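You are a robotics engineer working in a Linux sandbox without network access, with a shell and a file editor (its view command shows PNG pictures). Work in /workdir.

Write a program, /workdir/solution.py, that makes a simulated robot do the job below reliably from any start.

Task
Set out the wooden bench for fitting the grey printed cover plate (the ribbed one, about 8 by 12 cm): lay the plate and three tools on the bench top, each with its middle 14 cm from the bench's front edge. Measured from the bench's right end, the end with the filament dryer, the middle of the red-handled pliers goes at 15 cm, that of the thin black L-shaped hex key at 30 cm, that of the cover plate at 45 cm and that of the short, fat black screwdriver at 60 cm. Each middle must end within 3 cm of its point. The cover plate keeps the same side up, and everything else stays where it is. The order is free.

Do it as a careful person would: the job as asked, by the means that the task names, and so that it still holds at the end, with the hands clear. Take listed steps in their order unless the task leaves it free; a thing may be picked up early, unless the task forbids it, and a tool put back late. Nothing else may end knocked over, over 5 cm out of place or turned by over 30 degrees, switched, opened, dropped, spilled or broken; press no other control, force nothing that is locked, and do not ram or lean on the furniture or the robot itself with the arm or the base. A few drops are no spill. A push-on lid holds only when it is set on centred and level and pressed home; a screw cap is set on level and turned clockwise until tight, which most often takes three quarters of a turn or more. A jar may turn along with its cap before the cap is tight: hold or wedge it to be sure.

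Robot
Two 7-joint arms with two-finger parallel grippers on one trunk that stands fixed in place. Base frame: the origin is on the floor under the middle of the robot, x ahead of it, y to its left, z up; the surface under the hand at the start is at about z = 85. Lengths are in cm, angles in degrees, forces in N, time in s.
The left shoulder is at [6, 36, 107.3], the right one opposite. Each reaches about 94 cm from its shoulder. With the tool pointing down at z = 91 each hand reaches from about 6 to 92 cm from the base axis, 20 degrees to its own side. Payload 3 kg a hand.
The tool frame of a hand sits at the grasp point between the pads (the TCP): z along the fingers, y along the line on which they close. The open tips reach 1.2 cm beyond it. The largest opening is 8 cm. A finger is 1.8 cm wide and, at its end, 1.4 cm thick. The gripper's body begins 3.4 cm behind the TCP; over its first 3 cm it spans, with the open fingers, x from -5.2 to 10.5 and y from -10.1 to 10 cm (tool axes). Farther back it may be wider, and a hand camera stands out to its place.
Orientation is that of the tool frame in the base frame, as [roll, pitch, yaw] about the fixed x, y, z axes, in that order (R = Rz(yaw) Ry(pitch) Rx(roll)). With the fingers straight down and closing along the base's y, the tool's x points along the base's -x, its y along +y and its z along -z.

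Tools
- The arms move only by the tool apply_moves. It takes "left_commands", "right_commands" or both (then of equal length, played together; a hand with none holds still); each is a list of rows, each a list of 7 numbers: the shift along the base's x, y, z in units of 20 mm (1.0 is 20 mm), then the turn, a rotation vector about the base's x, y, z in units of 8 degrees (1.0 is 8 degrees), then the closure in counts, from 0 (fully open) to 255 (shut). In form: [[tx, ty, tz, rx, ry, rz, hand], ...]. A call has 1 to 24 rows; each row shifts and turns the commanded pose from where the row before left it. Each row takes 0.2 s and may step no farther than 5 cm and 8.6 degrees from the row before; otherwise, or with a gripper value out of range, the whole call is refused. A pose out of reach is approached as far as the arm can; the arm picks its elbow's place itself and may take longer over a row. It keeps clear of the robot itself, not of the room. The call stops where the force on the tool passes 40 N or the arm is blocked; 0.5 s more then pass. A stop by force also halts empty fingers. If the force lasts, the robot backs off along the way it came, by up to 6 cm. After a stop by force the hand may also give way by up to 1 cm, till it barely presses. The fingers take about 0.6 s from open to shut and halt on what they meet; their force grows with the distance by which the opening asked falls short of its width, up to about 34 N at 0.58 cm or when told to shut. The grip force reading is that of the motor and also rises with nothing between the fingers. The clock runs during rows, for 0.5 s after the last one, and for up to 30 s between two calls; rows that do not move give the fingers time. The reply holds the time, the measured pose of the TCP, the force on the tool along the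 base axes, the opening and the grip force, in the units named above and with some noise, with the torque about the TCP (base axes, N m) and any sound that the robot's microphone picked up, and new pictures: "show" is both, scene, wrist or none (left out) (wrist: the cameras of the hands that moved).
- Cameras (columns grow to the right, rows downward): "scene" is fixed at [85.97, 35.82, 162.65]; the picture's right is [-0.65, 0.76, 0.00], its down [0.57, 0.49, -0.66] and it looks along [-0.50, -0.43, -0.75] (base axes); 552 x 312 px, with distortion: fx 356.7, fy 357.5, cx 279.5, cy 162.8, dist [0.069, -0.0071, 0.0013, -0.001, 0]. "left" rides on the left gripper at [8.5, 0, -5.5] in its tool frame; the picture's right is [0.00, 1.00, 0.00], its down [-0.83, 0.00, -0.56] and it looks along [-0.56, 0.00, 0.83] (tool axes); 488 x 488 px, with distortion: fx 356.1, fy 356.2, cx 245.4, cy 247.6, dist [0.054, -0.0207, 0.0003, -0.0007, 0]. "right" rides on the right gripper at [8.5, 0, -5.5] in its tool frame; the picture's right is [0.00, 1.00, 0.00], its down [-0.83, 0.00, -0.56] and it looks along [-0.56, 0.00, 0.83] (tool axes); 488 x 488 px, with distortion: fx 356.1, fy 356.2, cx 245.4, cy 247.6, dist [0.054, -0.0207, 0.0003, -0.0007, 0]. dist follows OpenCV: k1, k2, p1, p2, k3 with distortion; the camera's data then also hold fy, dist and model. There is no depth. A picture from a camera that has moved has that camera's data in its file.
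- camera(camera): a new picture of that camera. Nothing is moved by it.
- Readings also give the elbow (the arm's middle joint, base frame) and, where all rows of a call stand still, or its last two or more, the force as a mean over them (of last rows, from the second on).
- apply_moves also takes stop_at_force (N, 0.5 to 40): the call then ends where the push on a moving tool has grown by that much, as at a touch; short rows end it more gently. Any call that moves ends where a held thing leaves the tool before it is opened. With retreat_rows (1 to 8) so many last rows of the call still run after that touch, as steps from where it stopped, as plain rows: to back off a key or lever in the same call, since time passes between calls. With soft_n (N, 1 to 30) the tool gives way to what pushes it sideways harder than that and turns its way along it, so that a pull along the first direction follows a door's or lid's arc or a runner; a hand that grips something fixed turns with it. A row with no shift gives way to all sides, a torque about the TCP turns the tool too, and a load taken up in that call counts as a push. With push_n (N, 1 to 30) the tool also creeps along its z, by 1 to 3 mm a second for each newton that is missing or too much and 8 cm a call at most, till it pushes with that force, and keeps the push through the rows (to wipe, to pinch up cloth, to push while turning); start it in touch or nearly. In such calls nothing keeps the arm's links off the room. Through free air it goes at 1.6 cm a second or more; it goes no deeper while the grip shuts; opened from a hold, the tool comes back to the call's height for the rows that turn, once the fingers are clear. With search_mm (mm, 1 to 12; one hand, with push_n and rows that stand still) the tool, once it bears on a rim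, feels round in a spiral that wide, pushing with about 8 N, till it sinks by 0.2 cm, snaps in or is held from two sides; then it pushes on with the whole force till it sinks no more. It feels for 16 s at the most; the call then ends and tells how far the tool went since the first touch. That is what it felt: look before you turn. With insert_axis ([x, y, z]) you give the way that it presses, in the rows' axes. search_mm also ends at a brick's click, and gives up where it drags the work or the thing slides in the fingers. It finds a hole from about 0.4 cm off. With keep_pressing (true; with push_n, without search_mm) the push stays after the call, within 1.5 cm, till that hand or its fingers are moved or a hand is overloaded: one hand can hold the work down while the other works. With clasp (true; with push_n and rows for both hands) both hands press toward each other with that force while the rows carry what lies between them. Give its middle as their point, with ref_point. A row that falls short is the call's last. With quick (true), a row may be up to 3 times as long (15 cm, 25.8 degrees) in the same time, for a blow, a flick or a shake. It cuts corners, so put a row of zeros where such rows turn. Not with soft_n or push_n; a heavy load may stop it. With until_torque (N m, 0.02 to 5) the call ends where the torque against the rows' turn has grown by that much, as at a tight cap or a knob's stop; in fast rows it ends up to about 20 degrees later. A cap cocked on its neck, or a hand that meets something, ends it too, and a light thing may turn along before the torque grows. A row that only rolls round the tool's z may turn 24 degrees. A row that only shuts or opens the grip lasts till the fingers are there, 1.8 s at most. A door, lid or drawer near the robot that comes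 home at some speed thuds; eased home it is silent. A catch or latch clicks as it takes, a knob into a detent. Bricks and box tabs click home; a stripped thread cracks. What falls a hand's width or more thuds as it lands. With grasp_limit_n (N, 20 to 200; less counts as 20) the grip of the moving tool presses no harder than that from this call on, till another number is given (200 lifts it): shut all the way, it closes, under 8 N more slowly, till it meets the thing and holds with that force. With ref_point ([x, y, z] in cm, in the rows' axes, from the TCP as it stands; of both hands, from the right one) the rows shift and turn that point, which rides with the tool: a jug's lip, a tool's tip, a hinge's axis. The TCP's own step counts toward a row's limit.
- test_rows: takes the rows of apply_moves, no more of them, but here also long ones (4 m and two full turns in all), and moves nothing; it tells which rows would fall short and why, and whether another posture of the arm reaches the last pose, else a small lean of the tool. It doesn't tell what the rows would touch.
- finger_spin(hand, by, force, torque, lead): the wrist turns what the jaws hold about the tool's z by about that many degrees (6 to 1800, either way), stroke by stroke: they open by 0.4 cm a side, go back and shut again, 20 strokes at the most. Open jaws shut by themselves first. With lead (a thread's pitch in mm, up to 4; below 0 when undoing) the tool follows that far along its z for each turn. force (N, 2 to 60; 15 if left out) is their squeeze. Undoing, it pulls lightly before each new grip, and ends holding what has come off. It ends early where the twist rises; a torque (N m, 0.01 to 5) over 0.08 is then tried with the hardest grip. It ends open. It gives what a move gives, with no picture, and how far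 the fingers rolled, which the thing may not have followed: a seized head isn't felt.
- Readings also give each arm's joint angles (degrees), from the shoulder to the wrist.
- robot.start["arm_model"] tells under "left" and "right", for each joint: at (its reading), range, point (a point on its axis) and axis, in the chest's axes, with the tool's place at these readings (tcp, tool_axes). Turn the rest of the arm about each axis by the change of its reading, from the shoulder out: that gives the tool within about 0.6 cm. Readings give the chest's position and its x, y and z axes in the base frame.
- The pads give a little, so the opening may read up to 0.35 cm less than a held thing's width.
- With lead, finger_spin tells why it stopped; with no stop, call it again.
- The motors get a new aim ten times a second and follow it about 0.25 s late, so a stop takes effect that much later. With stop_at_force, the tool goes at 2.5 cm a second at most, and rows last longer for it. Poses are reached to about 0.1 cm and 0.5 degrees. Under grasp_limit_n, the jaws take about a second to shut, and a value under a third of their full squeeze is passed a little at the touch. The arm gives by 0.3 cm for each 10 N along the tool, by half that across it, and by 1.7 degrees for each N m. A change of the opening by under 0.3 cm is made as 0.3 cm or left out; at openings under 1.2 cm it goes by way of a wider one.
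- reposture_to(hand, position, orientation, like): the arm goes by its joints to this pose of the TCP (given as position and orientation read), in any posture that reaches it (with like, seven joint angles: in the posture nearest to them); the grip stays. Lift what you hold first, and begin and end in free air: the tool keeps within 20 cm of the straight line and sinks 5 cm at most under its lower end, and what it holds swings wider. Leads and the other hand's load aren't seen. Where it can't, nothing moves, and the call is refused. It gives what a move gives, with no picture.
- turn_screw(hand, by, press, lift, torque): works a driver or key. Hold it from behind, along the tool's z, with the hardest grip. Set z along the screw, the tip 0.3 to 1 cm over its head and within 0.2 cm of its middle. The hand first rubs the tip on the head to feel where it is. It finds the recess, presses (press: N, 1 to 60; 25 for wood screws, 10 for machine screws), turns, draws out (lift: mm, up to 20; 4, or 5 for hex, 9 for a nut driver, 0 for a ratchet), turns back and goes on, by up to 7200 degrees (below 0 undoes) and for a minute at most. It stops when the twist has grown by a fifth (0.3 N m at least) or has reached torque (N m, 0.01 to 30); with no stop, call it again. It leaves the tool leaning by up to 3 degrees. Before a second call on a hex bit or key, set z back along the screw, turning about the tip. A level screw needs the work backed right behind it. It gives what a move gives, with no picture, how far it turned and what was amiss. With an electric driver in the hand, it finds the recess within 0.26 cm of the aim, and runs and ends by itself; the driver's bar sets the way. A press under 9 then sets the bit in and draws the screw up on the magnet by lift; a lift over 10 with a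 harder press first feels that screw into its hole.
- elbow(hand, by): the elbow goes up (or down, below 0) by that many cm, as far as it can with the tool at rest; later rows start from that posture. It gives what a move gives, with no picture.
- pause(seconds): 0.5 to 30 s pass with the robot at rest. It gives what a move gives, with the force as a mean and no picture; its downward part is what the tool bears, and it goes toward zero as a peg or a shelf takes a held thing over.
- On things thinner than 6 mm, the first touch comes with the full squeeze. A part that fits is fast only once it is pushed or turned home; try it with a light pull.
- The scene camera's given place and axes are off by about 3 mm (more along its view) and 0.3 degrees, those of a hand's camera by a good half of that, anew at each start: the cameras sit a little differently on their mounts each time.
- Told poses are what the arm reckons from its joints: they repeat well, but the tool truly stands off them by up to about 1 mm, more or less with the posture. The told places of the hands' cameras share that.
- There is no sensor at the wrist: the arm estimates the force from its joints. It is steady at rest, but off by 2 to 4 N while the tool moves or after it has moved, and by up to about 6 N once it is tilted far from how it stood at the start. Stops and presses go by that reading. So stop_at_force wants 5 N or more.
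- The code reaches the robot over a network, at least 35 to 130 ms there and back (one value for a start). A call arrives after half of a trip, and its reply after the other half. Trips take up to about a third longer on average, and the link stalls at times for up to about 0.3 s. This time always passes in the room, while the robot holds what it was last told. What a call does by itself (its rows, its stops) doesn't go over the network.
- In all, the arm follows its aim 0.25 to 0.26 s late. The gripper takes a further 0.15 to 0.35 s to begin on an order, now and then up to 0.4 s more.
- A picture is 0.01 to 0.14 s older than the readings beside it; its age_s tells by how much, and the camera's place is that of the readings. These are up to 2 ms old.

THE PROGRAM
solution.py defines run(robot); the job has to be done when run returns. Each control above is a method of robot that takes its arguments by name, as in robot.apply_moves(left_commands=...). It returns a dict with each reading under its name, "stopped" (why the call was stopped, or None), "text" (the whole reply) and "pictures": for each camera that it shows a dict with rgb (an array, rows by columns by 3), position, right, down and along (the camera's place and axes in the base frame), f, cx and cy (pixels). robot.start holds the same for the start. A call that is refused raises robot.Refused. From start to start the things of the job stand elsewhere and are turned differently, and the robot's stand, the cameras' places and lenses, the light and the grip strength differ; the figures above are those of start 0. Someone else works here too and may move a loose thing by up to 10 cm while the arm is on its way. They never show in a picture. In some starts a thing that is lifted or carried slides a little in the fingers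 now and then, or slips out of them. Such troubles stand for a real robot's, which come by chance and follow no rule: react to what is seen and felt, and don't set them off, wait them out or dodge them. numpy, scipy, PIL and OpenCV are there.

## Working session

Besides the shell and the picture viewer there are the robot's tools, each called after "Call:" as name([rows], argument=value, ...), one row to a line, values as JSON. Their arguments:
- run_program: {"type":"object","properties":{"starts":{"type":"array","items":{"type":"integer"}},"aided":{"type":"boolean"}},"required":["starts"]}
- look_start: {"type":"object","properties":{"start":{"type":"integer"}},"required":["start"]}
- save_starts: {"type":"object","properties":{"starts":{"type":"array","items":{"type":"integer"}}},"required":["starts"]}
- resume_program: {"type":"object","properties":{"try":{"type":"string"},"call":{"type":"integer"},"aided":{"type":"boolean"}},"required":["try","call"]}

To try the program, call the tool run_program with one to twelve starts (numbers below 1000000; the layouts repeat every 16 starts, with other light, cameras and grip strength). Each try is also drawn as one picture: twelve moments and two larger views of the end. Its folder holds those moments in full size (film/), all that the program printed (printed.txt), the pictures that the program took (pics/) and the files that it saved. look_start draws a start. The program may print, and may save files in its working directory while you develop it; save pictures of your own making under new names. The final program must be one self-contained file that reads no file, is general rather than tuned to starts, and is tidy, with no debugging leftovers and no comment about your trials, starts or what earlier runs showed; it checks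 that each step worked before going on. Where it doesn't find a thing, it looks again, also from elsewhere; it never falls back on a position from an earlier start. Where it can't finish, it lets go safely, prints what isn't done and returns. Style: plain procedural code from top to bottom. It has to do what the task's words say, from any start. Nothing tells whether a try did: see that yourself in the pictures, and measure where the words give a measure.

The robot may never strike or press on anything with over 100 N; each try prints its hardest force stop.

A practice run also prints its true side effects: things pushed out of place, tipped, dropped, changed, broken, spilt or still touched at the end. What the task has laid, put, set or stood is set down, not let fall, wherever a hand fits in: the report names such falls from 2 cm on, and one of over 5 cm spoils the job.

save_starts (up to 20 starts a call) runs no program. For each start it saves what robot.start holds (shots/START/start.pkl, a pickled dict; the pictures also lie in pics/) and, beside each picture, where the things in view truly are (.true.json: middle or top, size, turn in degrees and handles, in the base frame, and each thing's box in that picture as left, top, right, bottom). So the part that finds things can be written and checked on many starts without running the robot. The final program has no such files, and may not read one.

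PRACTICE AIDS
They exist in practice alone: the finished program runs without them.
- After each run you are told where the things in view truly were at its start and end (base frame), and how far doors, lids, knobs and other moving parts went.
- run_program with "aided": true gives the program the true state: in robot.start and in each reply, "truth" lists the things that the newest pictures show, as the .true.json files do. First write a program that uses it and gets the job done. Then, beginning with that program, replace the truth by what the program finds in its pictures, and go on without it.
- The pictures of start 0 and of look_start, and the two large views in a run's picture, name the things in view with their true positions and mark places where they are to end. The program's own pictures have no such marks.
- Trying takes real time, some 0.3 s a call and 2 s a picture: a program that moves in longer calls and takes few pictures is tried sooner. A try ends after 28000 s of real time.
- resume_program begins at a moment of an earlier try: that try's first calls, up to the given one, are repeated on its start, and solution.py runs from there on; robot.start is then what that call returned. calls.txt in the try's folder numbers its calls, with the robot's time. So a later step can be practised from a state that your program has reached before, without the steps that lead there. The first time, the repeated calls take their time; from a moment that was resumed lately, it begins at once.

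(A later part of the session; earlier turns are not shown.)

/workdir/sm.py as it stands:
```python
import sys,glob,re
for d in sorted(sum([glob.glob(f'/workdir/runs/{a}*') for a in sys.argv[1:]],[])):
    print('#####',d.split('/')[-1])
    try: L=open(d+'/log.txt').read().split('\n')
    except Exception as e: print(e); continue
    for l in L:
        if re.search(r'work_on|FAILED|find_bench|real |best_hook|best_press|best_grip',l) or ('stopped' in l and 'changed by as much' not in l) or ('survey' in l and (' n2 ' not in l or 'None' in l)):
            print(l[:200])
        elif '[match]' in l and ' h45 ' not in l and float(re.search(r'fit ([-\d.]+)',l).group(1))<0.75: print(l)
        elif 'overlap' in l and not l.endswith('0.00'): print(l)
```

Call:
run_program(starts=[18,22,25,26,27,28,29,30,31])

```text
start 18: the program ran to its end; ended at 204 s after 128 calls; force stops 0; side effects: none; picture: runs/011_start18/film.png
truly, at the start (base frame, cm): pliers middle [76.8, -20.2, 85.8], turned -82.0 degrees; finishing bench top top [73.0, 46.0, 85.0], turned -90.0 degrees; grey printed cover plate middle [71.3, -3.8, 86.0], turned 0.0 degrees; stubby screwdriver middle [69.1, 10.9, 86.6], turned -90.0 degrees; hex key middle [53.1, 28.0, 85.2], turned 0.0 degrees; brass insert of the grey block middle [77.5, 17.0, 86.6], slid to 0.0 (shut 0.0, open 0.6); brass insert of the green block middle [76.5, 25.0, 86.6], slid to 0.0 (shut 0.0, open 0.6); grey printed block middle [77.5, 17.0, 85.7], turned -90.0 degrees; green printed block middle [76.5, 25.0, 85.7], turned -90.0 degrees; orange desiccant cartridge middle [77.0, -36.0, 86.5], turned -30.0 degrees; sanding block middle [79.0, 6.0, 86.5], turned -5.0 degrees; white printed block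 middle [77.0, 33.0, 85.7], turned -90.0 degrees; dryer dial middle [84.4, -20.0, 88.7], turned to -35.0 degrees (shut -35.0, open 35.0); dryer start key middle [84.6, -35.0, 88.8], slid to -0.0 (shut 0.0, open 0.3); insert press switch middle [90.2, 16.8, 87.3], turned to -35.0 degrees (shut -35.0, open 35.0); support scrap middle [74.5, 47.3, 86.0], turned -97.0 degrees
truly, at the end (base frame, cm): pliers middle [58.3, -29.1, 85.8], turned -84.0 degrees; finishing bench top top [73.0, 46.0, 85.0], turned -90.0 degrees; grey printed cover plate middle [58.7, 1.2, 86.0], turned 0.0 degrees; stubby screwdriver middle [59.1, 16.3, 86.6], turned -88.0 degrees; hex key middle [59.1, -13.8, 85.2], turned 0.0 degrees; brass insert of the green block middle [76.5, 25.0, 86.6], slid to 0.0 (shut 0.0, open 0.6); heater lead middle [96.9, 19.5, 106.5]; green printed block middle [76.5, 25.0, 85.7], turned -90.0 degrees; insert press handle middle [97.2, 27.5, 104.9], slid to -0.0 (shut 0.0, open 6.0); brass insert of the grey block middle [77.5, 17.0, 86.6], slid to 0.0 (shut 0.0, open 0.6); brass insert of the white block middle [77.0, 33.0, 86.6], slid to 0.0 (shut 0.0, open 0.6); grey printed block middle [77.5, 17.0, 85.7], turned -90.0 degrees; dryer dial middle [84.4, -20.0, 88.7], turned to -35.0 degrees (shut -35.0, open 35.0); white printed block middle [77.0, 33.0, 85.7], turned -90.0 degrees; orange desiccant cartridge middle [77.0, -36.0, 86.5], turned -30.0 degrees; dryer start key middle [84.6, -35.0, 88.8], slid to -0.0 (shut 0.0, open 0.3)
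truly, parts that move: brass insert of the grey block slides from 0 (shut) to 6 (open) mm: 0 at the start, 0 to 0 on the way, 0 at the end; brass insert of the green block slides from 0 (shut) to 6 (open) mm: 0 at the start, 0 to 0 on the way, 0 at the end; dryer dial turns from -35 (shut) to 35 (open) degrees: -35 at the start, -35 to -35 on the way, -35 at the end; dryer start key slides from 0 (shut) to 3 (open) mm: -0 at the start, -0 to -0 on the way, -0 at the end; insert press switch turns from -35 (shut) to 35 (open) degrees: -35 at the start, -35 to -35 on the way, -35 at the end; insert press handle slides from 0 (shut) to 60 (open) mm: -0 at the start, -0 to -0 on the way, -0 at the end; brass insert of the white block slides from 0 (shut) to 6 (open) mm: 0 at the start, 0 to 0 on the way, 0 at the end; dryer lid turns from 0 (shut) to 100 (open) degrees: -0 at the start, -0 to -0 on the way, -0 at the end
Attempt 2 at the pliers: it slipped or was held up on the way.
Done: pliers, last seen 0.3 cm from the goal.
Done: hex key, last seen 0.2 cm from the goal.
Done: screwdriver, last seen 0.2 cm from the goal.
Done: cover plate, last seen 0.4 cm from the goal.

start 22: the program ran to its end; ended at 219 s after 132 calls; force stops 0; side effects: none; picture: runs/011_start22/film.png
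truly, at the start (base frame, cm): pliers middle [75.9, -19.0, 85.8], turned -82.0 degrees; finishing bench top top [73.0, 46.0, 85.0], turned -90.0 degrees; grey printed cover plate middle [81.2, -4.0, 86.0], turned 0.0 degrees; stubby screwdriver middle [67.2, 24.5, 86.6], turned -90.0 degrees; hex key middle [54.4, 35.1, 85.2], turned 0.0 degrees; orange desiccant cartridge middle [77.0, -36.0, 86.5], turned -30.0 degrees; dryer dial middle [84.4, -20.0, 88.7], turned to -35.0 degrees (shut -35.0, open 35.0); dryer start key middle [84.6, -35.0, 88.8], slid to -0.0 (shut 0.0, open 0.3); brass insert of the green block middle [76.5, 25.0, 86.6], slid to 0.0 (shut 0.0, open 0.6); brass insert of the white block middle [77.0, 33.0, 86.6], slid to 0.0 (shut 0.0, open 0.6); green printed block middle [76.5, 25.0, 85.7], turned -90.0 degrees; white printed block middle [77.0, 33.0, 85.7], turned -90.0 degrees; brass insert of the grey block middle [77.5, 17.0, 86.6], slid to 0.0 (shut 0.0, open 0.6); grey printed block middle [77.5, 17.0, 85.7], turned -90.0 degrees; support scrap middle [74.5, 47.3, 86.0], turned -97.0 degrees; yellow scrap tray middle [77.5, 46.5, 87.0], turned 0.0 degrees
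truly, at the end (base frame, cm): pliers middle [58.0, -29.1, 85.8], turned -81.0 degrees; finishing bench top top [73.0, 46.0, 85.0], turned -90.0 degrees; grey printed cover plate middle [59.1, 1.3, 86.0], turned 0.0 degrees; stubby screwdriver middle [59.2, 15.9, 86.6], turned -87.0 degrees; hex key middle [58.9, -13.8, 85.2], turned 0.0 degrees; heater lead middle [96.9, 19.5, 106.5]; brass insert of the green block middle [76.5, 25.0, 86.6], slid to 0.0 (shut 0.0, open 0.6); insert press handle middle [97.2, 27.4, 104.9], slid to -0.0 (shut 0.0, open 6.0); green printed block middle [76.5, 25.0, 85.7], turned -90.0 degrees; brass insert of the grey block middle [77.5, 17.0, 86.6], slid to 0.0 (shut 0.0, open 0.6); brass insert of the white block middle [77.0, 33.0, 86.6], slid to 0.0 (shut 0.0, open 0.6); grey printed block middle [77.5, 17.0, 85.7], turned -90.0 degrees; dryer dial middle [84.4, -20.0, 88.7], turned to -35.0 degrees (shut -35.0, open 35.0); white printed block middle [77.0, 33.0, 85.7], turned -90.0 degrees; orange desiccant cartridge middle [77.0, -36.0, 86.5], turned -30.0 degrees; dryer start key middle [84.6, -35.0, 88.8], slid to -0.0 (shut 0.0, open 0.3)
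truly, parts that move: dryer dial turns from -35 (shut) to 35 (open) degrees: -35 at the start, -35 to -35 on the way, -35 at the end; dryer start key slides from 0 (shut) to 3 (open) mm: -0 at the start, -0 to -0 on the way, -0 at the end; brass insert of the green block slides from 0 (shut) to 6 (open) mm: 0 at the start, 0 to 0 on the way, 0 at the end; brass insert of the white block slides from 0 (shut) to 6 (open) mm: 0 at the start, 0 to 0 on the way, 0 at the end; brass insert of the grey block slides from 0 (shut) to 6 (open) mm: 0 at the start, 0 to 0 on the way, 0 at the end; insert press handle slides from 0 (shut) to 60 (open) mm: -0 at the start, -0 to -0 on the way, -0 at the end; dryer lid turns from 0 (shut) to 100 (open) degrees: -0 at the start, -0 to -0 on the way, -0 at the end; insert press switch turns from -35 (shut) to 35 (open) degrees: -35 at the start, -35 to -35 on the way, -35 at the end
Attempt 2 at the pliers: it slipped or was held up on the way.
Done: pliers, last seen 0.2 cm from the goal.
Done: hex key, last seen 0.1 cm from the goal.
Done: screwdriver, last seen 0.3 cm from the goal.
Done: cover plate, last seen 0.1 cm from the goal.

start 25: the program ran to its end; ended at 240 s after 147 calls; force stops 0; side effects: none; picture: runs/011_start25/film.png
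truly, at the start (base frame, cm): pliers middle [75.9, -23.6, 85.8], turned -82.0 degrees; finishing bench top top [73.0, 41.0, 85.0], turned -90.0 degrees; grey printed cover plate middle [81.0, -8.8, 86.0], turned 0.0 degrees; stubby screwdriver middle [68.6, 0.7, 86.6], turned -90.0 degrees; hex key middle [54.6, 18.7, 85.2], turned 0.0 degrees; brass insert of the green block middle [76.5, 20.0, 86.6], slid to 0.0 (shut 0.0, open 0.6); green printed block middle [76.5, 20.0, 85.7], turned -90.0 degrees; brass insert of the white block middle [77.0, 28.0, 86.6], slid to 0.0 (shut 0.0, open 0.6); white printed block middle [77.0, 28.0, 85.7], turned -90.0 degrees; brass insert of the grey block middle [77.5, 12.0, 86.6], slid to 0.0 (shut 0.0, open 0.6); grey printed block middle [77.5, 12.0, 85.7], turned -90.0 degrees; orange desiccant cartridge middle [77.0, -41.0, 86.5], turned -30.0 degrees; support scrap middle [74.5, 42.3, 86.0], turned -97.0 degrees; dryer start key middle [84.6, -40.0, 88.8], slid to -0.0 (shut 0.0, open 0.3); yellow scrap tray middle [77.5, 41.5, 87.0], turned 0.0 degrees; support scrap middle [77.5, 41.5, 86.0], turned -88.0 degrees
truly, at the end (base frame, cm): pliers middle [58.3, -33.9, 85.8], turned -81.0 degrees; finishing bench top top [73.0, 41.0, 85.0], turned -90.0 degrees; grey printed cover plate middle [58.7, -3.7, 86.0], turned 0.0 degrees; stubby screwdriver middle [58.8, 11.3, 86.6], turned -92.0 degrees; hex key middle [58.8, -18.5, 85.2], turned 0.0 degrees; brass insert of the green block middle [76.5, 20.0, 86.6], slid to 0.0 (shut 0.0, open 0.6); heater lead middle [96.9, 14.5, 106.5]; insert press handle middle [97.2, 22.4, 104.9], slid to -0.0 (shut 0.0, open 6.0); green printed block middle [76.5, 20.0, 85.7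], turned -90.0 degrees; brass insert of the grey block middle [77.5, 12.0, 86.6], slid to 0.0 (shut 0.0, open 0.6); brass insert of the white block middle [77.0, 28.0, 86.6], slid to 0.0 (shut 0.0, open 0.6); grey printed block middle [77.5, 12.0, 85.7], turned -90.0 degrees; dryer dial middle [84.4, -25.0, 88.7], turned to -35.0 degrees (shut -35.0, open 35.0); white printed block middle [77.0, 28.0, 85.7], turned -90.0 degrees; orange desiccant cartridge middle [77.0, -41.0, 86.5], turned -30.0 degrees; dryer start key middle [84.6, -40.0, 88.8], slid to -0.0 (shut 0.0, open 0.3)
truly, parts that move: brass insert of the green block slides from 0 (shut) to 6 (open) mm: 0 at the start, 0 to 0 on the way, 0 at the end; brass insert of the white block slides from 0 (shut) to 6 (open) mm: 0 at the start, 0 to 0 on the way, 0 at the end; brass insert of the grey block slides from 0 (shut) to 6 (open) mm: 0 at the start, 0 to 0 on the way, 0 at the end; dryer start key slides from 0 (shut) to 3 (open) mm: -0 at the start, -0 to -0 on the way, -0 at the end; insert press handle slides from 0 (shut) to 60 (open) mm: -0 at the start, -0 to -0 on the way, -0 at the end; dryer dial turns from -35 (shut) to 35 (open) degrees: -35 at the start, -35 to -35 on the way, -35 at the end; dryer lid turns from 0 (shut) to 100 (open) degrees: -0 at the start, -0 to -0 on the way, -0 at the end; insert press switch turns from -35 (shut) to 35 (open) degrees: -35 at the start, -35 to -35 on the way, -35 at the end
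Attempt 2 at the pliers: it slipped or was held up on the way.
Attempt 1 at the hex key: it slipped or was held up on the way.
Done: pliers, last seen 0.2 cm from the goal.
Done: hex key, last seen 0.3 cm from the goal.
Done: screwdriver, last seen 0.1 cm from the goal.
Done: cover plate, last seen 0.2 cm from the goal.

start 26: the program ran to its end; ended at 204 s after 122 calls; force stops 0; side effects: none; picture: runs/011_start26/film.png
truly, at the start (base frame, cm): pliers middle [78.1, -15.0, 85.8], turned -82.0 degrees; finishing bench top top [73.0, 51.0, 85.0], turned -90.0 degrees; grey printed cover plate middle [81.9, -0.9, 86.0], turned 0.0 degrees; stubby screwdriver middle [68.9, 25.2, 86.6], turned -90.0 degrees; hex key middle [53.5, 32.6, 85.2], turned 0.0 degrees; dryer dial middle [84.4, -15.0, 88.7], turned to -35.0 degrees (shut -35.0, open 35.0); orange desiccant cartridge middle [77.0, -31.0, 86.5], turned -30.0 degrees; dryer start key middle [84.6, -30.0, 88.8], slid to -0.0 (shut 0.0, open 0.3); brass insert of the green block middle [76.5, 30.0, 86.6], slid to 0.0 (shut 0.0, open 0.6); brass insert of the white block middle [77.0, 38.0, 86.6], slid to 0.0 (shut 0.0, open 0.6); green printed block middle [76.5, 30.0, 85.7], turned -90.0 degrees; white printed block middle [77.0, 38.0, 85.7], turned -90.0 degrees; brass insert of the grey block middle [77.5, 22.0, 86.6], slid to 0.0 (shut 0.0, open 0.6); grey printed block middle [77.5, 22.0, 85.7], turned -90.0 degrees; filament dryer plug middle [94.7, 1.0, 92.5], turned -90.0 degrees; dryer lid middle [100.6, -22.1, 98.2], turned to -0.0 degrees (shut 0.0, open 100.0)
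truly, at the end (base frame, cm): pliers middle [58.6, -23.9, 85.8], turned -107.0 degrees; finishing bench top top [73.0, 51.0, 85.0], turned -90.0 degrees; grey printed cover plate middle [58.9, 6.6, 86.0], turned 0.0 degrees; stubby screwdriver middle [59.6, 20.8, 86.6], turned -93.0 degrees; hex key middle [59.7, -8.8, 85.2], turned 0.0 degrees; heater lead middle [96.9, 24.5, 106.5]; brass insert of the green block middle [76.5, 30.0, 86.6], slid to 0.0 (shut 0.0, open 0.6); insert press handle middle [97.2, 32.4, 104.9], slid to -0.0 (shut 0.0, open 6.0); green printed block middle [76.5, 30.0, 85.7], turned -90.0 degrees; brass insert of the grey block middle [77.5, 22.0, 86.6], slid to 0.0 (shut 0.0, open 0.6); brass insert of the white block middle [77.0, 38.0, 86.6], slid to 0.0 (shut 0.0, open 0.6); grey printed block middle [77.5, 22.0, 85.7], turned -90.0 degrees; dryer dial middle [84.4, -15.0, 88.7], turned to -35.0 degrees (shut -35.0, open 35.0); white printed block middle [77.0, 38.0, 85.7], turned -90.0 degrees; orange desiccant cartridge middle [77.0, -31.0, 86.5], turned -30.0 degrees; dryer start key middle [84.6, -30.0, 88.8], slid to -0.0 (shut 0.0, open 0.3)
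truly, parts that move: dryer dial turns from -35 (shut) to 35 (open) degrees: -35 at the start, -35 to -35 on the way, -35 at the end; dryer start key slides from 0 (shut) to 3 (open) mm: -0 at the start, -0 to -0 on the way, -0 at the end; brass insert of the green block slides from 0 (shut) to 6 (open) mm: 0 at the start, 0 to 0 on the way, 0 at the end; brass insert of the white block slides from 0 (shut) to 6 (open) mm: 0 at the start, 0 to 0 on the way, 0 at the end; brass insert of the grey block slides from 0 (shut) to 6 (open) mm: 0 at the start, 0 to 0 on the way, 0 at the end; dryer lid turns from 0 (shut) to 100 (open) degrees: -0 at the start, -0 to -0 on the way, -0 at the end; insert press handle slides from 0 (shut) to 60 (open) mm: -0 at the start, -0 to -0 on the way, -0 at the end; insert press switch turns from -35 (shut) to 35 (open) degrees: -35 at the start, -35 to -35 on the way, -35 at the end
No longer in the same place: pliers.
Attempt 1 at the pliers: the approach was broken off.
Done: pliers, last seen 0.5 cm from the goal.
Done: hex key, last seen 0.6 cm from the goal.
Done: screwdriver, last seen 0.5 cm from the goal.
Done: cover plate, last seen 0.4 cm from the goal.

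start 27: the program ran to its end; ended at 259 s after 162 calls; force stops 0; side effects: none; picture: runs/011_start27/film.png
truly, at the start (base frame, cm): pliers middle [81.6, -21.6, 85.8], turned -82.0 degrees; finishing bench top top [78.0, 46.0, 85.0], turned -90.0 degrees; grey printed cover plate middle [77.4, -5.1, 86.0], turned 0.0 degrees; stubby screwdriver middle [74.9, 13.6, 86.6], turned -90.0 degrees; hex key middle [64.6, 25.5, 85.2], turned 0.0 degrees; orange desiccant cartridge middle [82.0, -36.0, 86.5], turned -30.0 degrees; brass insert of the grey block middle [82.5, 17.0, 86.6], slid to 0.0 (shut 0.0, open 0.6); brass insert of the green block middle [81.5, 25.0, 86.6], slid to 0.0 (shut 0.0, open 0.6); grey printed block middle [82.5, 17.0, 85.7], turned -90.0 degrees; green printed block middle [81.5, 25.0, 85.7], turned -90.0 degrees; brass insert of the white block middle [82.0, 33.0, 86.6], slid to 0.0 (shut 0.0, open 0.6); sanding block middle [84.0, 6.0, 86.5], turned -5.0 degrees; dryer start key middle [89.6, -35.0, 88.8], slid to -0.0 (shut 0.0, open 0.3); white printed block middle [82.0, 33.0, 85.7], turned -90.0 degrees; dryer dial middle [89.4, -20.0, 88.7], turned to -35.0 degrees (shut -35.0, open 35.0)
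truly, at the end (base frame, cm): pliers middle [63.6, -28.5, 85.8], turned -110.0 degrees; finishing bench top top [78.0, 46.0, 85.0], turned -90.0 degrees; grey printed cover plate middle [63.9, 1.0, 86.0], turned 0.0 degrees; stubby screwdriver middle [64.4, 15.4, 86.6], turned -92.0 degrees; hex key middle [64.3, -14.3, 85.2], turned -1.0 degrees; heater lead middle [101.9, 19.5, 106.5]; brass insert of the green block middle [81.5, 25.0, 86.6], slid to 0.0 (shut 0.0, open 0.6); insert press handle middle [102.2, 27.4, 104.9], slid to -0.0 (shut 0.0, open 6.0); green printed block middle [81.5, 25.0, 85.7], turned -90.0 degrees; brass insert of the grey block middle [82.5, 17.0, 86.6], slid to 0.0 (shut 0.0, open 0.6); brass insert of the white block middle [82.0, 33.0, 86.6], slid to 0.0 (shut 0.0, open 0.6); grey printed block middle [82.5, 17.0, 85.7], turned -90.0 degrees; dryer dial middle [89.4, -20.0, 88.7], turned to -35.0 degrees (shut -35.0, open 35.0); white printed block middle [82.0, 33.0, 85.7], turned -90.0 degrees; orange desiccant cartridge middle [82.0, -36.0, 86.5], turned -30.0 degrees; dryer start key middle [89.6, -35.0, 88.8], slid to -0.0 (shut 0.0, open 0.3)
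truly, parts that move: brass insert of the grey block slides from 0 (shut) to 6 (open) mm: 0 at the start, 0 to 0 on the way, 0 at the end; brass insert of the green block slides from 0 (shut) to 6 (open) mm: 0 at the start, 0 to 0 on the way, 0 at the end; brass insert of the white block slides from 0 (shut) to 6 (open) mm: 0 at the start, 0 to 0 on the way, 0 at the end; dryer start key slides from 0 (shut) to 3 (open) mm: -0 at the start, -0 to -0 on the way, -0 at the end; dryer dial turns from -35 (shut) to 35 (open) degrees: -35 at the start, -35 to -35 on the way, -35 at the end; insert press handle slides from 0 (shut) to 60 (open) mm: -0 at the start, -0 to -0 on the way, -0 at the end; dryer lid turns from 0 (shut) to 100 (open) degrees: -0 at the start, -0 to -0 on the way, -0 at the end; insert press switch turns from -35 (shut) to 35 (open) degrees: -35 at the start, -35 to -35 on the way, -35 at the end
Attempt 2 at the pliers: it slipped or was held up on the way.
No longer in the same place: pliers.
Attempt 3 at the pliers: the approach was broken off.
Done: pliers, last seen 0.1 cm from the goal.
Done: hex key, last seen 0.4 cm from the goal.
Done: screwdriver, last seen 0.2 cm from the goal.
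Done: cover plate, last seen 0.5 cm from the goal.

start 28: the program ran to its end; ended at 236 s after 144 calls; force stops 0; side effects: none; picture: runs/011_start28/film.png
truly, at the start (base frame, cm): pliers middle [78.6, -24.1, 85.8], turned -82.0 degrees; finishing bench top top [78.0, 41.0, 85.0], turned -90.0 degrees; grey printed cover plate middle [85.8, -8.2, 86.0], turned 0.0 degrees; stubby screwdriver middle [75.9, 17.7, 86.6], turned -90.0 degrees; hex key middle [58.9, 29.5, 85.2], turned 0.0 degrees; orange desiccant cartridge middle [82.0, -41.0, 86.5], turned -30.0 degrees; dryer dial middle [89.4, -25.0, 88.7], turned to -35.0 degrees (shut -35.0, open 35.0); dryer start key middle [89.6, -40.0, 88.8], slid to -0.0 (shut 0.0, open 0.3); brass insert of the green block middle [81.5, 20.0, 86.6], slid to 0.0 (shut 0.0, open 0.6); green printed block middle [81.5, 20.0, 85.7], turned -90.0 degrees; brass insert of the white block middle [82.0, 28.0, 86.6], slid to 0.0 (shut 0.0, open 0.6); brass insert of the grey block middle [82.5, 12.0, 86.6], slid to 0.0 (shut 0.0, open 0.6); white printed block middle [82.0, 28.0, 85.7], turned -90.0 degrees; grey printed block middle [82.5, 12.0, 85.7], turned -90.0 degrees; support scrap middle [79.5, 42.3, 86.0], turned -97.0 degrees; yellow scrap tray middle [82.5, 41.5, 87.0], turned 0.0 degrees
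truly, at the end (base frame, cm): pliers middle [63.6, -34.1, 85.8], turned -80.0 degrees; finishing bench top top [78.0, 41.0, 85.0], turned -90.0 degrees; grey printed cover plate middle [64.2, -3.9, 86.0], turned 0.0 degrees; stubby screwdriver middle [64.3, 11.4, 86.6], turned -90.0 degrees; hex key middle [64.2, -18.7, 85.2], turned 2.0 degrees; heater lead middle [101.9, 14.5, 106.5]; brass insert of the green block middle [81.5, 20.0, 86.6], slid to 0.0 (shut 0.0, open 0.6); insert press handle middle [102.2, 22.4, 104.9], slid to -0.0 (shut 0.0, open 6.0); green printed block middle [81.5, 20.0, 85.7], turned -90.0 degrees; brass insert of the grey block middle [82.5, 12.0, 86.6], slid to 0.0 (shut 0.0, open 0.6); brass insert of the white block middle [82.0, 28.0, 86.6], slid to 0.0 (shut 0.0, open 0.6); grey printed block middle [82.5, 12.0, 85.7], turned -90.0 degrees; dryer dial middle [89.4, -25.0, 88.7], turned to -35.0 degrees (shut -35.0, open 35.0); white printed block middle [82.0, 28.0, 85.7], turned -90.0 degrees; orange desiccant cartridge middle [82.0, -41.0, 86.5], turned -30.0 degrees; dryer start key middle [89.6, -40.0, 88.8], slid to -0.0 (shut 0.0, open 0.3)
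truly, parts that move: dryer dial turns from -35 (shut) to 35 (open) degrees: -35 at the start, -35 to -35 on the way, -35 at the end; dryer start key slides from 0 (shut) to 3 (open) mm: -0 at the start, -0 to -0 on the way, -0 at the end; brass insert of the green block slides from 0 (shut) to 6 (open) mm: 0 at the start, 0 to 0 on the way, 0 at the end; brass insert of the white block slides from 0 (shut) to 6 (open) mm: 0 at the start, 0 to 0 on the way, 0 at the end; brass insert of the grey block slides from 0 (shut) to 6 (open) mm: 0 at the start, 0 to 0 on the way, 0 at the end; insert press handle slides from 0 (shut) to 60 (open) mm: -0 at the start, -0 to -0 on the way, -0 at the end; dryer lid turns from 0 (shut) to 100 (open) degrees: -0 at the start, -0 to -0 on the way, -0 at the end; insert press switch turns from -35 (shut) to 35 (open) degrees: -35 at the start, -35 to -35 on the way, -35 at the end
No longer in the same place: hex key.
Attempt 1 at the hex key: the approach was broken off.
Done: pliers, last seen 0.4 cm from the goal.
Done: hex key, last seen 0.1 cm from the goal.
Done: screwdriver, last seen 0.3 cm from the goal.
Done: cover plate, last seen 0.5 cm from the goal.

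start 29: the program ran to its end; ended at 205 s after 131 calls; force stops 0; side effects: none; picture: runs/011_start29/film.png
truly, at the start (base frame, cm): pliers middle [76.8, -30.2, 85.8], turned -82.0 degrees; finishing bench top top [73.0, 36.0, 85.0], turned -90.0 degrees; grey printed cover plate middle [72.9, -15.7, 86.0], turned 0.0 degrees; stubby screwdriver middle [66.0, 10.7, 86.6], turned -90.0 degrees; hex key middle [63.3, 26.5, 85.2], turned 0.0 degrees; brass insert of the white block middle [77.0, 23.0, 86.6], slid to 0.0 (shut 0.0, open 0.6); brass insert of the green block middle [76.5, 15.0, 86.6], slid to 0.0 (shut 0.0, open 0.6); white printed block middle [77.0, 23.0, 85.7], turned -90.0 degrees; green printed block middle [76.5, 15.0, 85.7], turned -90.0 degrees; support scrap middle [74.5, 37.3, 86.0], turned -97.0 degrees; brass insert of the grey block middle [77.5, 7.0, 86.6], slid to 0.0 (shut 0.0, open 0.6); yellow scrap tray middle [77.5, 36.5, 87.0], turned 0.0 degrees; support scrap middle [77.5, 36.5, 86.0], turned -88.0 degrees; insert press handle middle [97.2, 17.4, 104.9], slid to -0.0 (shut 0.0, open 6.0); grey printed block middle [77.5, 7.0, 85.7], turned -90.0 degrees; support scrap middle [80.5, 35.7, 86.0], turned -79.0 degrees
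truly, at the end (base frame, cm): pliers middle [57.7, -39.3, 85.8], turned -81.0 degrees; finishing bench top top [73.0, 36.0, 85.0], turned -90.0 degrees; grey printed cover plate middle [58.9, -9.3, 86.0], turned 0.0 degrees; stubby screwdriver middle [58.8, 5.7, 86.6], turned -88.0 degrees; hex key middle [58.7, -24.4, 85.2], turned -1.0 degrees; brass insert of the green block middle [76.5, 15.0, 86.6], slid to 0.0 (shut 0.0, open 0.6); heater lead middle [96.9, 9.5, 106.5]; green printed block middle [76.5, 15.0, 85.7], turned -90.0 degrees; brass insert of the grey block middle [77.5, 7.0, 86.6], slid to 0.0 (shut 0.0, open 0.6); insert press handle middle [97.2, 17.4, 104.9], slid to -0.0 (shut 0.0, open 6.0); brass insert of the white block middle [77.0, 23.0, 86.6], slid to 0.0 (shut 0.0, open 0.6); grey printed block middle [77.5, 7.0, 85.7], turned -90.0 degrees; dryer dial middle [84.4, -30.0, 88.7], turned to -35.0 degrees (shut -35.0, open 35.0); white printed block middle [77.0, 23.0, 85.7], turned -90.0 degrees; orange desiccant cartridge middle [77.0, -46.0, 86.5], turned -30.0 degrees; dryer start key middle [84.6, -45.0, 88.8], slid to -0.0 (shut 0.0, open 0.3)
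truly, parts that move: brass insert of the white block slides from 0 (shut) to 6 (open) mm: 0 at the start, 0 to 0 on the way, 0 at the end; brass insert of the green block slides from 0 (shut) to 6 (open) mm: 0 at the start, 0 to 0 on the way, 0 at the end; brass insert of the grey block slides from 0 (shut) to 6 (open) mm: 0 at the start, 0 to 0 on the way, 0 at the end; insert press handle slides from 0 (shut) to 60 (open) mm: -0 at the start, -0 to -0 on the way, -0 at the end; dryer dial turns from -35 (shut) to 35 (open) degrees: -35 at the start, -35 to -35 on the way, -35 at the end; dryer start key slides from 0 (shut) to 3 (open) mm: -0 at the start, -0 to -0 on the way, -0 at the end; dryer lid turns from 0 (shut) to 100 (open) degrees: -0 at the start, -0 to -0 on the way, -0 at the end; insert press switch turns from -35 (shut) to 35 (open) degrees: -35 at the start, -35 to -35 on the way, -35 at the end
Done: pliers, last seen 0.4 cm from the goal.
Done: hex key, last seen 0.2 cm from the goal.
Done: screwdriver, last seen 0.3 cm from the goal.
Done: cover plate, last seen 0.1 cm from the goal.

start 30: the program ran to its end; ended at 228 s after 145 calls; force stops 0; side effects: none; picture: runs/011_start30/film.png
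truly, at the start (base frame, cm): pliers middle [78.6, -24.2, 85.8], turned -82.0 degrees; finishing bench top top [78.0, 41.0, 85.0], turned -90.0 degrees; grey printed cover plate middle [86.9, -9.4, 86.0], turned 0.0 degrees; stubby screwdriver middle [70.1, 14.7, 86.6], turned -90.0 degrees; hex key middle [63.8, 33.2, 85.2], turned 0.0 degrees; brass insert of the green block middle [81.5, 20.0, 86.6], slid to 0.0 (shut 0.0, open 0.6); orange desiccant cartridge middle [82.0, -41.0, 86.5], turned -30.0 degrees; brass insert of the grey block middle [82.5, 12.0, 86.6], slid to 0.0 (shut 0.0, open 0.6); green printed block middle [81.5, 20.0, 85.7], turned -90.0 degrees; grey printed block middle [82.5, 12.0, 85.7], turned -90.0 degrees; brass insert of the white block middle [82.0, 28.0, 86.6], slid to 0.0 (shut 0.0, open 0.6); white printed block middle [82.0, 28.0, 85.7], turned -90.0 degrees; sanding block middle [84.0, 1.0, 86.5], turned -5.0 degrees; dryer start key middle [89.6, -40.0, 88.8], slid to -0.0 (shut 0.0, open 0.3)
truly, at the end (base frame, cm): pliers middle [63.2, -34.1, 85.8], turned -79.0 degrees; finishing bench top top [78.0, 41.0, 85.0], turned -90.0 degrees; grey printed cover plate middle [64.0, -3.9, 86.0], turned 0.0 degrees; stubby screwdriver middle [64.0, 10.7, 86.6], turned -91.0 degrees; hex key middle [64.1, -19.0, 85.2], turned -2.0 degrees; heater lead middle [101.9, 14.5, 106.5]; brass insert of the green block middle [81.5, 20.0, 86.6], slid to 0.0 (shut 0.0, open 0.6); insert press handle middle [102.2, 22.5, 104.9], slid to -0.0 (shut 0.0, open 6.0); green printed block middle [81.5, 20.0, 85.7], turned -90.0 degrees; brass insert of the grey block middle [82.5, 12.0, 86.6], slid to 0.0 (shut 0.0, open 0.6); brass insert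 of the white block middle [82.0, 28.0, 86.6], slid to 0.0 (shut 0.0, open 0.6); dryer dial middle [89.4, -25.0, 88.7], turned to -35.0 degrees (shut -35.0, open 35.0); grey printed block middle [82.5, 12.0, 85.7], turned -90.0 degrees; white printed block middle [82.0, 28.0, 85.7], turned -90.0 degrees; orange desiccant cartridge middle [82.0, -41.0, 86.5], turned -30.0 degrees; dryer start key middle [89.6, -40.0, 88.8], slid to -0.0 (shut 0.0, open 0.3)
truly, parts that move: brass insert of the green block slides from 0 (shut) to 6 (open) mm: 0 at the start, 0 to 0 on the way, 0 at the end; brass insert of the grey block slides from 0 (shut) to 6 (open) mm: 0 at the start, 0 to 0 on the way, 0 at the end; brass insert of the white block slides from 0 (shut) to 6 (open) mm: 0 at the start, 0 to 0 on the way, 0 at the end; dryer start key slides from 0 (shut) to 3 (open) mm: -0 at the start, -0 to -0 on the way, -0 at the end; dryer dial turns from -35 (shut) to 35 (open) degrees: -35 at the start, -35 to -35 on the way, -35 at the end; insert press handle slides from 0 (shut) to 60 (open) mm: -0 at the start, -0 to -0 on the way, -0 at the end; dryer lid turns from 0 (shut) to 100 (open) degrees: -0 at the start, -0 to -0 on the way, -0 at the end; insert press switch turns from -35 (shut) to 35 (open) degrees: -35 at the start, -35 to -35 on the way, -35 at the end
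No longer in the same place: hex key.
Attempt 1 at the hex key: the approach was broken off.
Done: pliers, last seen 0.3 cm from the goal.
Done: hex key, last seen 0.1 cm from the goal.
Done: screwdriver, last seen 0.5 cm from the goal.
Done: cover plate, last seen 0.2 cm from the goal.

start 31: the program ran to its end; ended at 223 s after 142 calls; force stops 0; side effects: none; picture: runs/011_start31/film.png
truly, at the start (base frame, cm): pliers middle [72.6, -25.5, 85.8], turned -82.0 degrees; finishing bench top top [73.0, 41.0, 85.0], turned -90.0 degrees; grey printed cover plate middle [80.4, -9.9, 86.0], turned 0.0 degrees; stubby screwdriver middle [65.8, 8.0, 86.6], turned -90.0 degrees; hex key middle [52.5, 25.9, 85.2], turned 0.0 degrees; brass insert of the green block middle [76.5, 20.0, 86.6], slid to 0.0 (shut 0.0, open 0.6); brass insert of the white block middle [77.0, 28.0, 86.6], slid to 0.0 (shut 0.0, open 0.6); green printed block middle [76.5, 20.0, 85.7], turned -90.0 degrees; white printed block middle [77.0, 28.0, 85.7], turned -90.0 degrees; brass insert of the grey block middle [77.5, 12.0, 86.6], slid to 0.0 (shut 0.0, open 0.6); grey printed block middle [77.5, 12.0, 85.7], turned -90.0 degrees; support scrap middle [74.5, 42.3, 86.0], turned -97.0 degrees; yellow scrap tray middle [77.5, 41.5, 87.0], turned 0.0 degrees; support scrap middle [77.5, 41.5, 86.0], turned -88.0 degrees; support scrap middle [80.5, 40.7, 86.0], turned -79.0 degrees; green filament offcut middle [85.0, 34.0, 85.1], turned -30.0 degrees
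truly, at the end (base frame, cm): pliers middle [58.4, -34.2, 85.8], turned -81.0 degrees; finishing bench top top [73.0, 41.0, 85.0], turned -90.0 degrees; grey printed cover plate middle [59.3, -4.0, 86.0], turned 0.0 degrees; stubby screwdriver middle [59.6, 10.8, 86.6], turned -90.0 degrees; hex key middle [59.3, -18.9, 85.2], turned 5.0 degrees; heater lead middle [96.9, 14.5, 106.5]; brass insert of the green block middle [76.5, 20.0, 86.6], slid to 0.0 (shut 0.0, open 0.6); insert press handle middle [97.2, 22.4, 104.9], slid to -0.0 (shut 0.0, open 6.0); green printed block middle [76.5, 20.0, 85.7], turned -90.0 degrees; brass insert of the grey block middle [77.5, 12.0, 86.6], slid to 0.0 (shut 0.0, open 0.6); brass insert of the white block middle [77.0, 28.0, 86.6], slid to 0.0 (shut 0.0, open 0.6); grey printed block middle [77.5, 12.0, 85.7], turned -90.0 degrees; dryer dial middle [84.4, -25.0, 88.7], turned to -35.0 degrees (shut -35.0, open 35.0); white printed block middle [77.0, 28.0, 85.7], turned -90.0 degrees; orange desiccant cartridge middle [77.0, -41.0, 86.5], turned -30.0 degrees; dryer start key middle [84.6, -40.0, 88.8], slid to -0.0 (shut 0.0, open 0.3)
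truly, parts that move: brass insert of the green block slides from 0 (shut) to 6 (open) mm: 0 at the start, 0 to 0 on the way, 0 at the end; brass insert of the white block slides from 0 (shut) to 6 (open) mm: 0 at the start, 0 to 0 on the way, 0 at the end; brass insert of the grey block slides from 0 (shut) to 6 (open) mm: 0 at the start, 0 to 0 on the way, 0 at the end; insert press handle slides from 0 (shut) to 60 (open) mm: -0 at the start, -0 to -0 on the way, -0 at the end; dryer dial turns from -35 (shut) to 35 (open) degrees: -35 at the start, -35 to -35 on the way, -35 at the end; dryer start key slides from 0 (shut) to 3 (open) mm: -0 at the start, -0 to -0 on the way, -0 at the end; dryer lid turns from 0 (shut) to 100 (open) degrees: -0 at the start, -0 to -0 on the way, -0 at the end; insert press switch turns from -35 (shut) to 35 (open) degrees: -35 at the start, -35 to -35 on the way, -35 at the end
No longer in the same place: hex key.
Attempt 1 at the hex key: the approach was broken off.
Attempt 2 at the hex key: it slipped or was held up on the way.
Done: pliers, last seen 0.3 cm from the goal.
Done: hex key, last seen 0.2 cm from the goal.
Done: screwdriver, last seen 0.4 cm from the goal.
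Done: cover plate, last seen 0.2 cm from the goal.
```

```bash
cd /workdir; python sm.py 011 | grep -v -E "work_on.*: None|find_bench|^real" | cut -c1-150 | grep -v -E "best_grip.*clear ([2-9]|1[0-9])\.|pliers None"; echo; for d in runs/011_*; do grep -E "match.* h[0-9] cover" $d/log.txt | tail -2; done
```

```text
##### 011_start18
  [best_hook] right spot [0.17, 2.72, 1.8] yaw 81 lean 20 open 8.0 clear 4.50 room 1.6
  [shift] t58.0 right by [-10.33, -8.68, 0.0] -> [18.08, 17.62, 2.86] gap 0.0 F [2.8, -0.2, 0.2] stopped in row 5 (right hand): the held thing left th
  [work_on] ==== right pliers: it slipped or was held up on the way
  [best_press] right spot [0.0, 0.0, 3.41] yaw -0 lean 15 open 3.8
##### 011_start22
  [best_hook] right spot [0.17, 2.72, 1.8] yaw 81 lean 20 open 8.0 clear 5.50 room 2.7
  [shift] t57.5 right by [0.0, 0.0, 1.5] -> [24.48, 24.3, 2.91] gap 3.83 F [0.3, -0.7, -1.8] stopped in row 2 (right hand): the held thing left the to
  [work_on] ==== right pliers: it slipped or was held up on the way
  [shift] t58.0 right by [0.0, 0.0, -1.56] -> [24.5, 24.3, 2.8] gap 0.0 F [0.8, 0.2, -1.2] stopped in row 1 (right hand): the held thing left the tool
  [best_press] right spot [0.0, 0.0, 3.41] yaw -1 lean 15 open 3.8
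##### 011_start25
  [best_hook] right spot [0.17, 2.72, 1.8] yaw 81 lean 20 open 8.0 clear 5.00 room 2.7
  [shift] t57.8 right by [-10.63, -10.08, 0.0] -> [18.21, 18.27, 2.89] gap 0.0 F [1.7, 1.2, 0.5] stopped in row 5 (right hand): the held thing left th
  [work_on] ==== right pliers: it slipped or was held up on the way
  [shift] t124.7 right by [4.19, -37.39, 0.0] -> [13.58, 41.51, 2.54] gap 0.0 F [0.3, 1.0, 0.7] stopped in row 13 (right hand): the held thing left th
  [work_on] ==== right hex key: it slipped or was held up on the way
  [best_grip] left screwdriver spot [-2.5, 0.0, 1.7] yaw -360 lean 0 open 5.2 clear 1.50 room 6.5
  [best_press] right spot [0.0, 0.0, 3.41] yaw -0 lean 15 open 3.8
##### 011_start26
  [best_hook] right spot [0.17, 2.72, 1.8] yaw 81 lean 28 open 8.0 clear 3.00 room 1.1
  [match] #7 h7 pliers [32.02, 30.71, 386.82, -29.92] fit 0.23 shown 0.10
  [work_on] ==== right pliers: the approach was broken off
  [best_hook] right spot [0.74, 3.67, 1.8] yaw 68 lean 20 open 8.0 clear 5.25 room 3.6
  [best_press] right spot [0.0, 0.0, 3.5] yaw -1 lean 22 open 3.8
##### 011_start27
  [best_hook] right spot [0.17, 2.72, 1.8] yaw 81 lean 20 open 8.0 clear 4.75 room 1.8
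  [shift] t61.2 right by [-10.18, -7.71, 0.0] -> [17.27, 16.91, 2.9] gap 0.0 F [1.4, -0.1, -1.7] stopped in row 5 (right hand): the held thing left th
  [work_on] ==== right pliers: it slipped or was held up on the way
  [match] #17 h11 pliers [19.02, 24.82, 290.27, -68.99] fit 0.04 shown 0.85
  [work_on] ==== right pliers: the approach was broken off
  [best_grip] left screwdriver spot [-2.5, 0.0, 1.7] yaw -360 lean 0 open 5.2 clear 1.75 room 5.3
  [best_press] right spot [0.0, 0.0, 3.41] yaw -0 lean 15 open 3.8
##### 011_start28
  [best_hook] right spot [0.17, 2.72, 1.8] yaw 81 lean 20 open 8.0 clear 6.25 room 5.0
  [work_on] ==== left hex key: the approach was broken off
  [best_press] right spot [0.0, 0.0, 3.5] yaw 0 lean 22 open 3.8
##### 011_start29
  [best_hook] right spot [0.17, 2.73, 1.8] yaw 81 lean 20 open 8.0 clear 4.65 room 1.9
  [best_press] right spot [0.0, 0.0, 3.41] yaw 0 lean 15 open 3.8
##### 011_start30
  [best_hook] right spot [0.17, 2.72, 1.8] yaw 81 lean 20 open 8.0 clear 5.00 room 4.9
  [match] #17 h11 hex key [22.68, 87.06, 10.87, 0.0] fit 0.00 shown 0.00
  [work_on] ==== left hex key: the approach was broken off
  [best_press] right spot [0.0, 0.0, 3.5] yaw 0 lean 22 open 3.8
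##### 011_start31
  [best_hook] right spot [0.17, 2.72, 1.8] yaw 81 lean 20 open 8.0 clear 6.00 room 6.2
  [match] #17 h11 hex key [20.12, 80.1, 40.63, 0.0] fit 0.00 shown 0.00
  [work_on] ==== left hex key: the approach was broken off
  [shift] t113.4 right by [5.97, -35.85, 0.0] -> [13.27, 39.63, 2.63] gap 0.0 F [0.0, -0.3, -1.5] stopped in row 14 (right hand): the held thing left 
  [work_on] ==== right hex key: it slipped or was held up on the way
  [best_press] right spot [0.0, 0.0, 3.41] yaw -0 lean 15 open 3.8

  [match] #33 h7 cover plate [26.61, 40.3, -0.19, 0.0] fit 0.89 shown 0.38
  [match] #33 h6 cover plate [36.28, 40.12, 0.24, 0.0] fit 0.81 shown 0.25
  [match] #38 h7 cover plate [36.42, 39.73, 0.0, 0.0] fit 0.85 shown 0.38
  [match] #32 h9 cover plate [36.93, 37.77, 0.45, 0.0] fit 0.86 shown 1.00
  [match] #33 h5 cover plate [36.91, 38.28, 0.34, 0.0] fit 0.82 shown 0.12
  [match] #43 h6 cover plate [27.54, 39.38, -0.48, 0.0] fit 0.87 shown 0.38
  [match] #37 h9 cover plate [35.8, 40.54, -0.25, 0.0] fit 0.89 shown 1.00
  [match] #38 h5 cover plate [35.88, 40.46, -0.16, 0.0] fit 0.84 shown 0.12
  [match] #33 h6 cover plate [28.24, 38.64, -0.01, 0.0] fit 0.96 shown 0.25
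  [match] #37 h9 cover plate [36.93, 39.46, 0.02, 0.0] fit 0.89 shown 1.00
  [match] #38 h5 cover plate [37.03, 39.29, 0.22, 0.0] fit 0.83 shown 0.12
  [match] #38 h6 cover plate [35.18, 39.1, 0.27, 0.0] fit 0.85 shown 0.25
```

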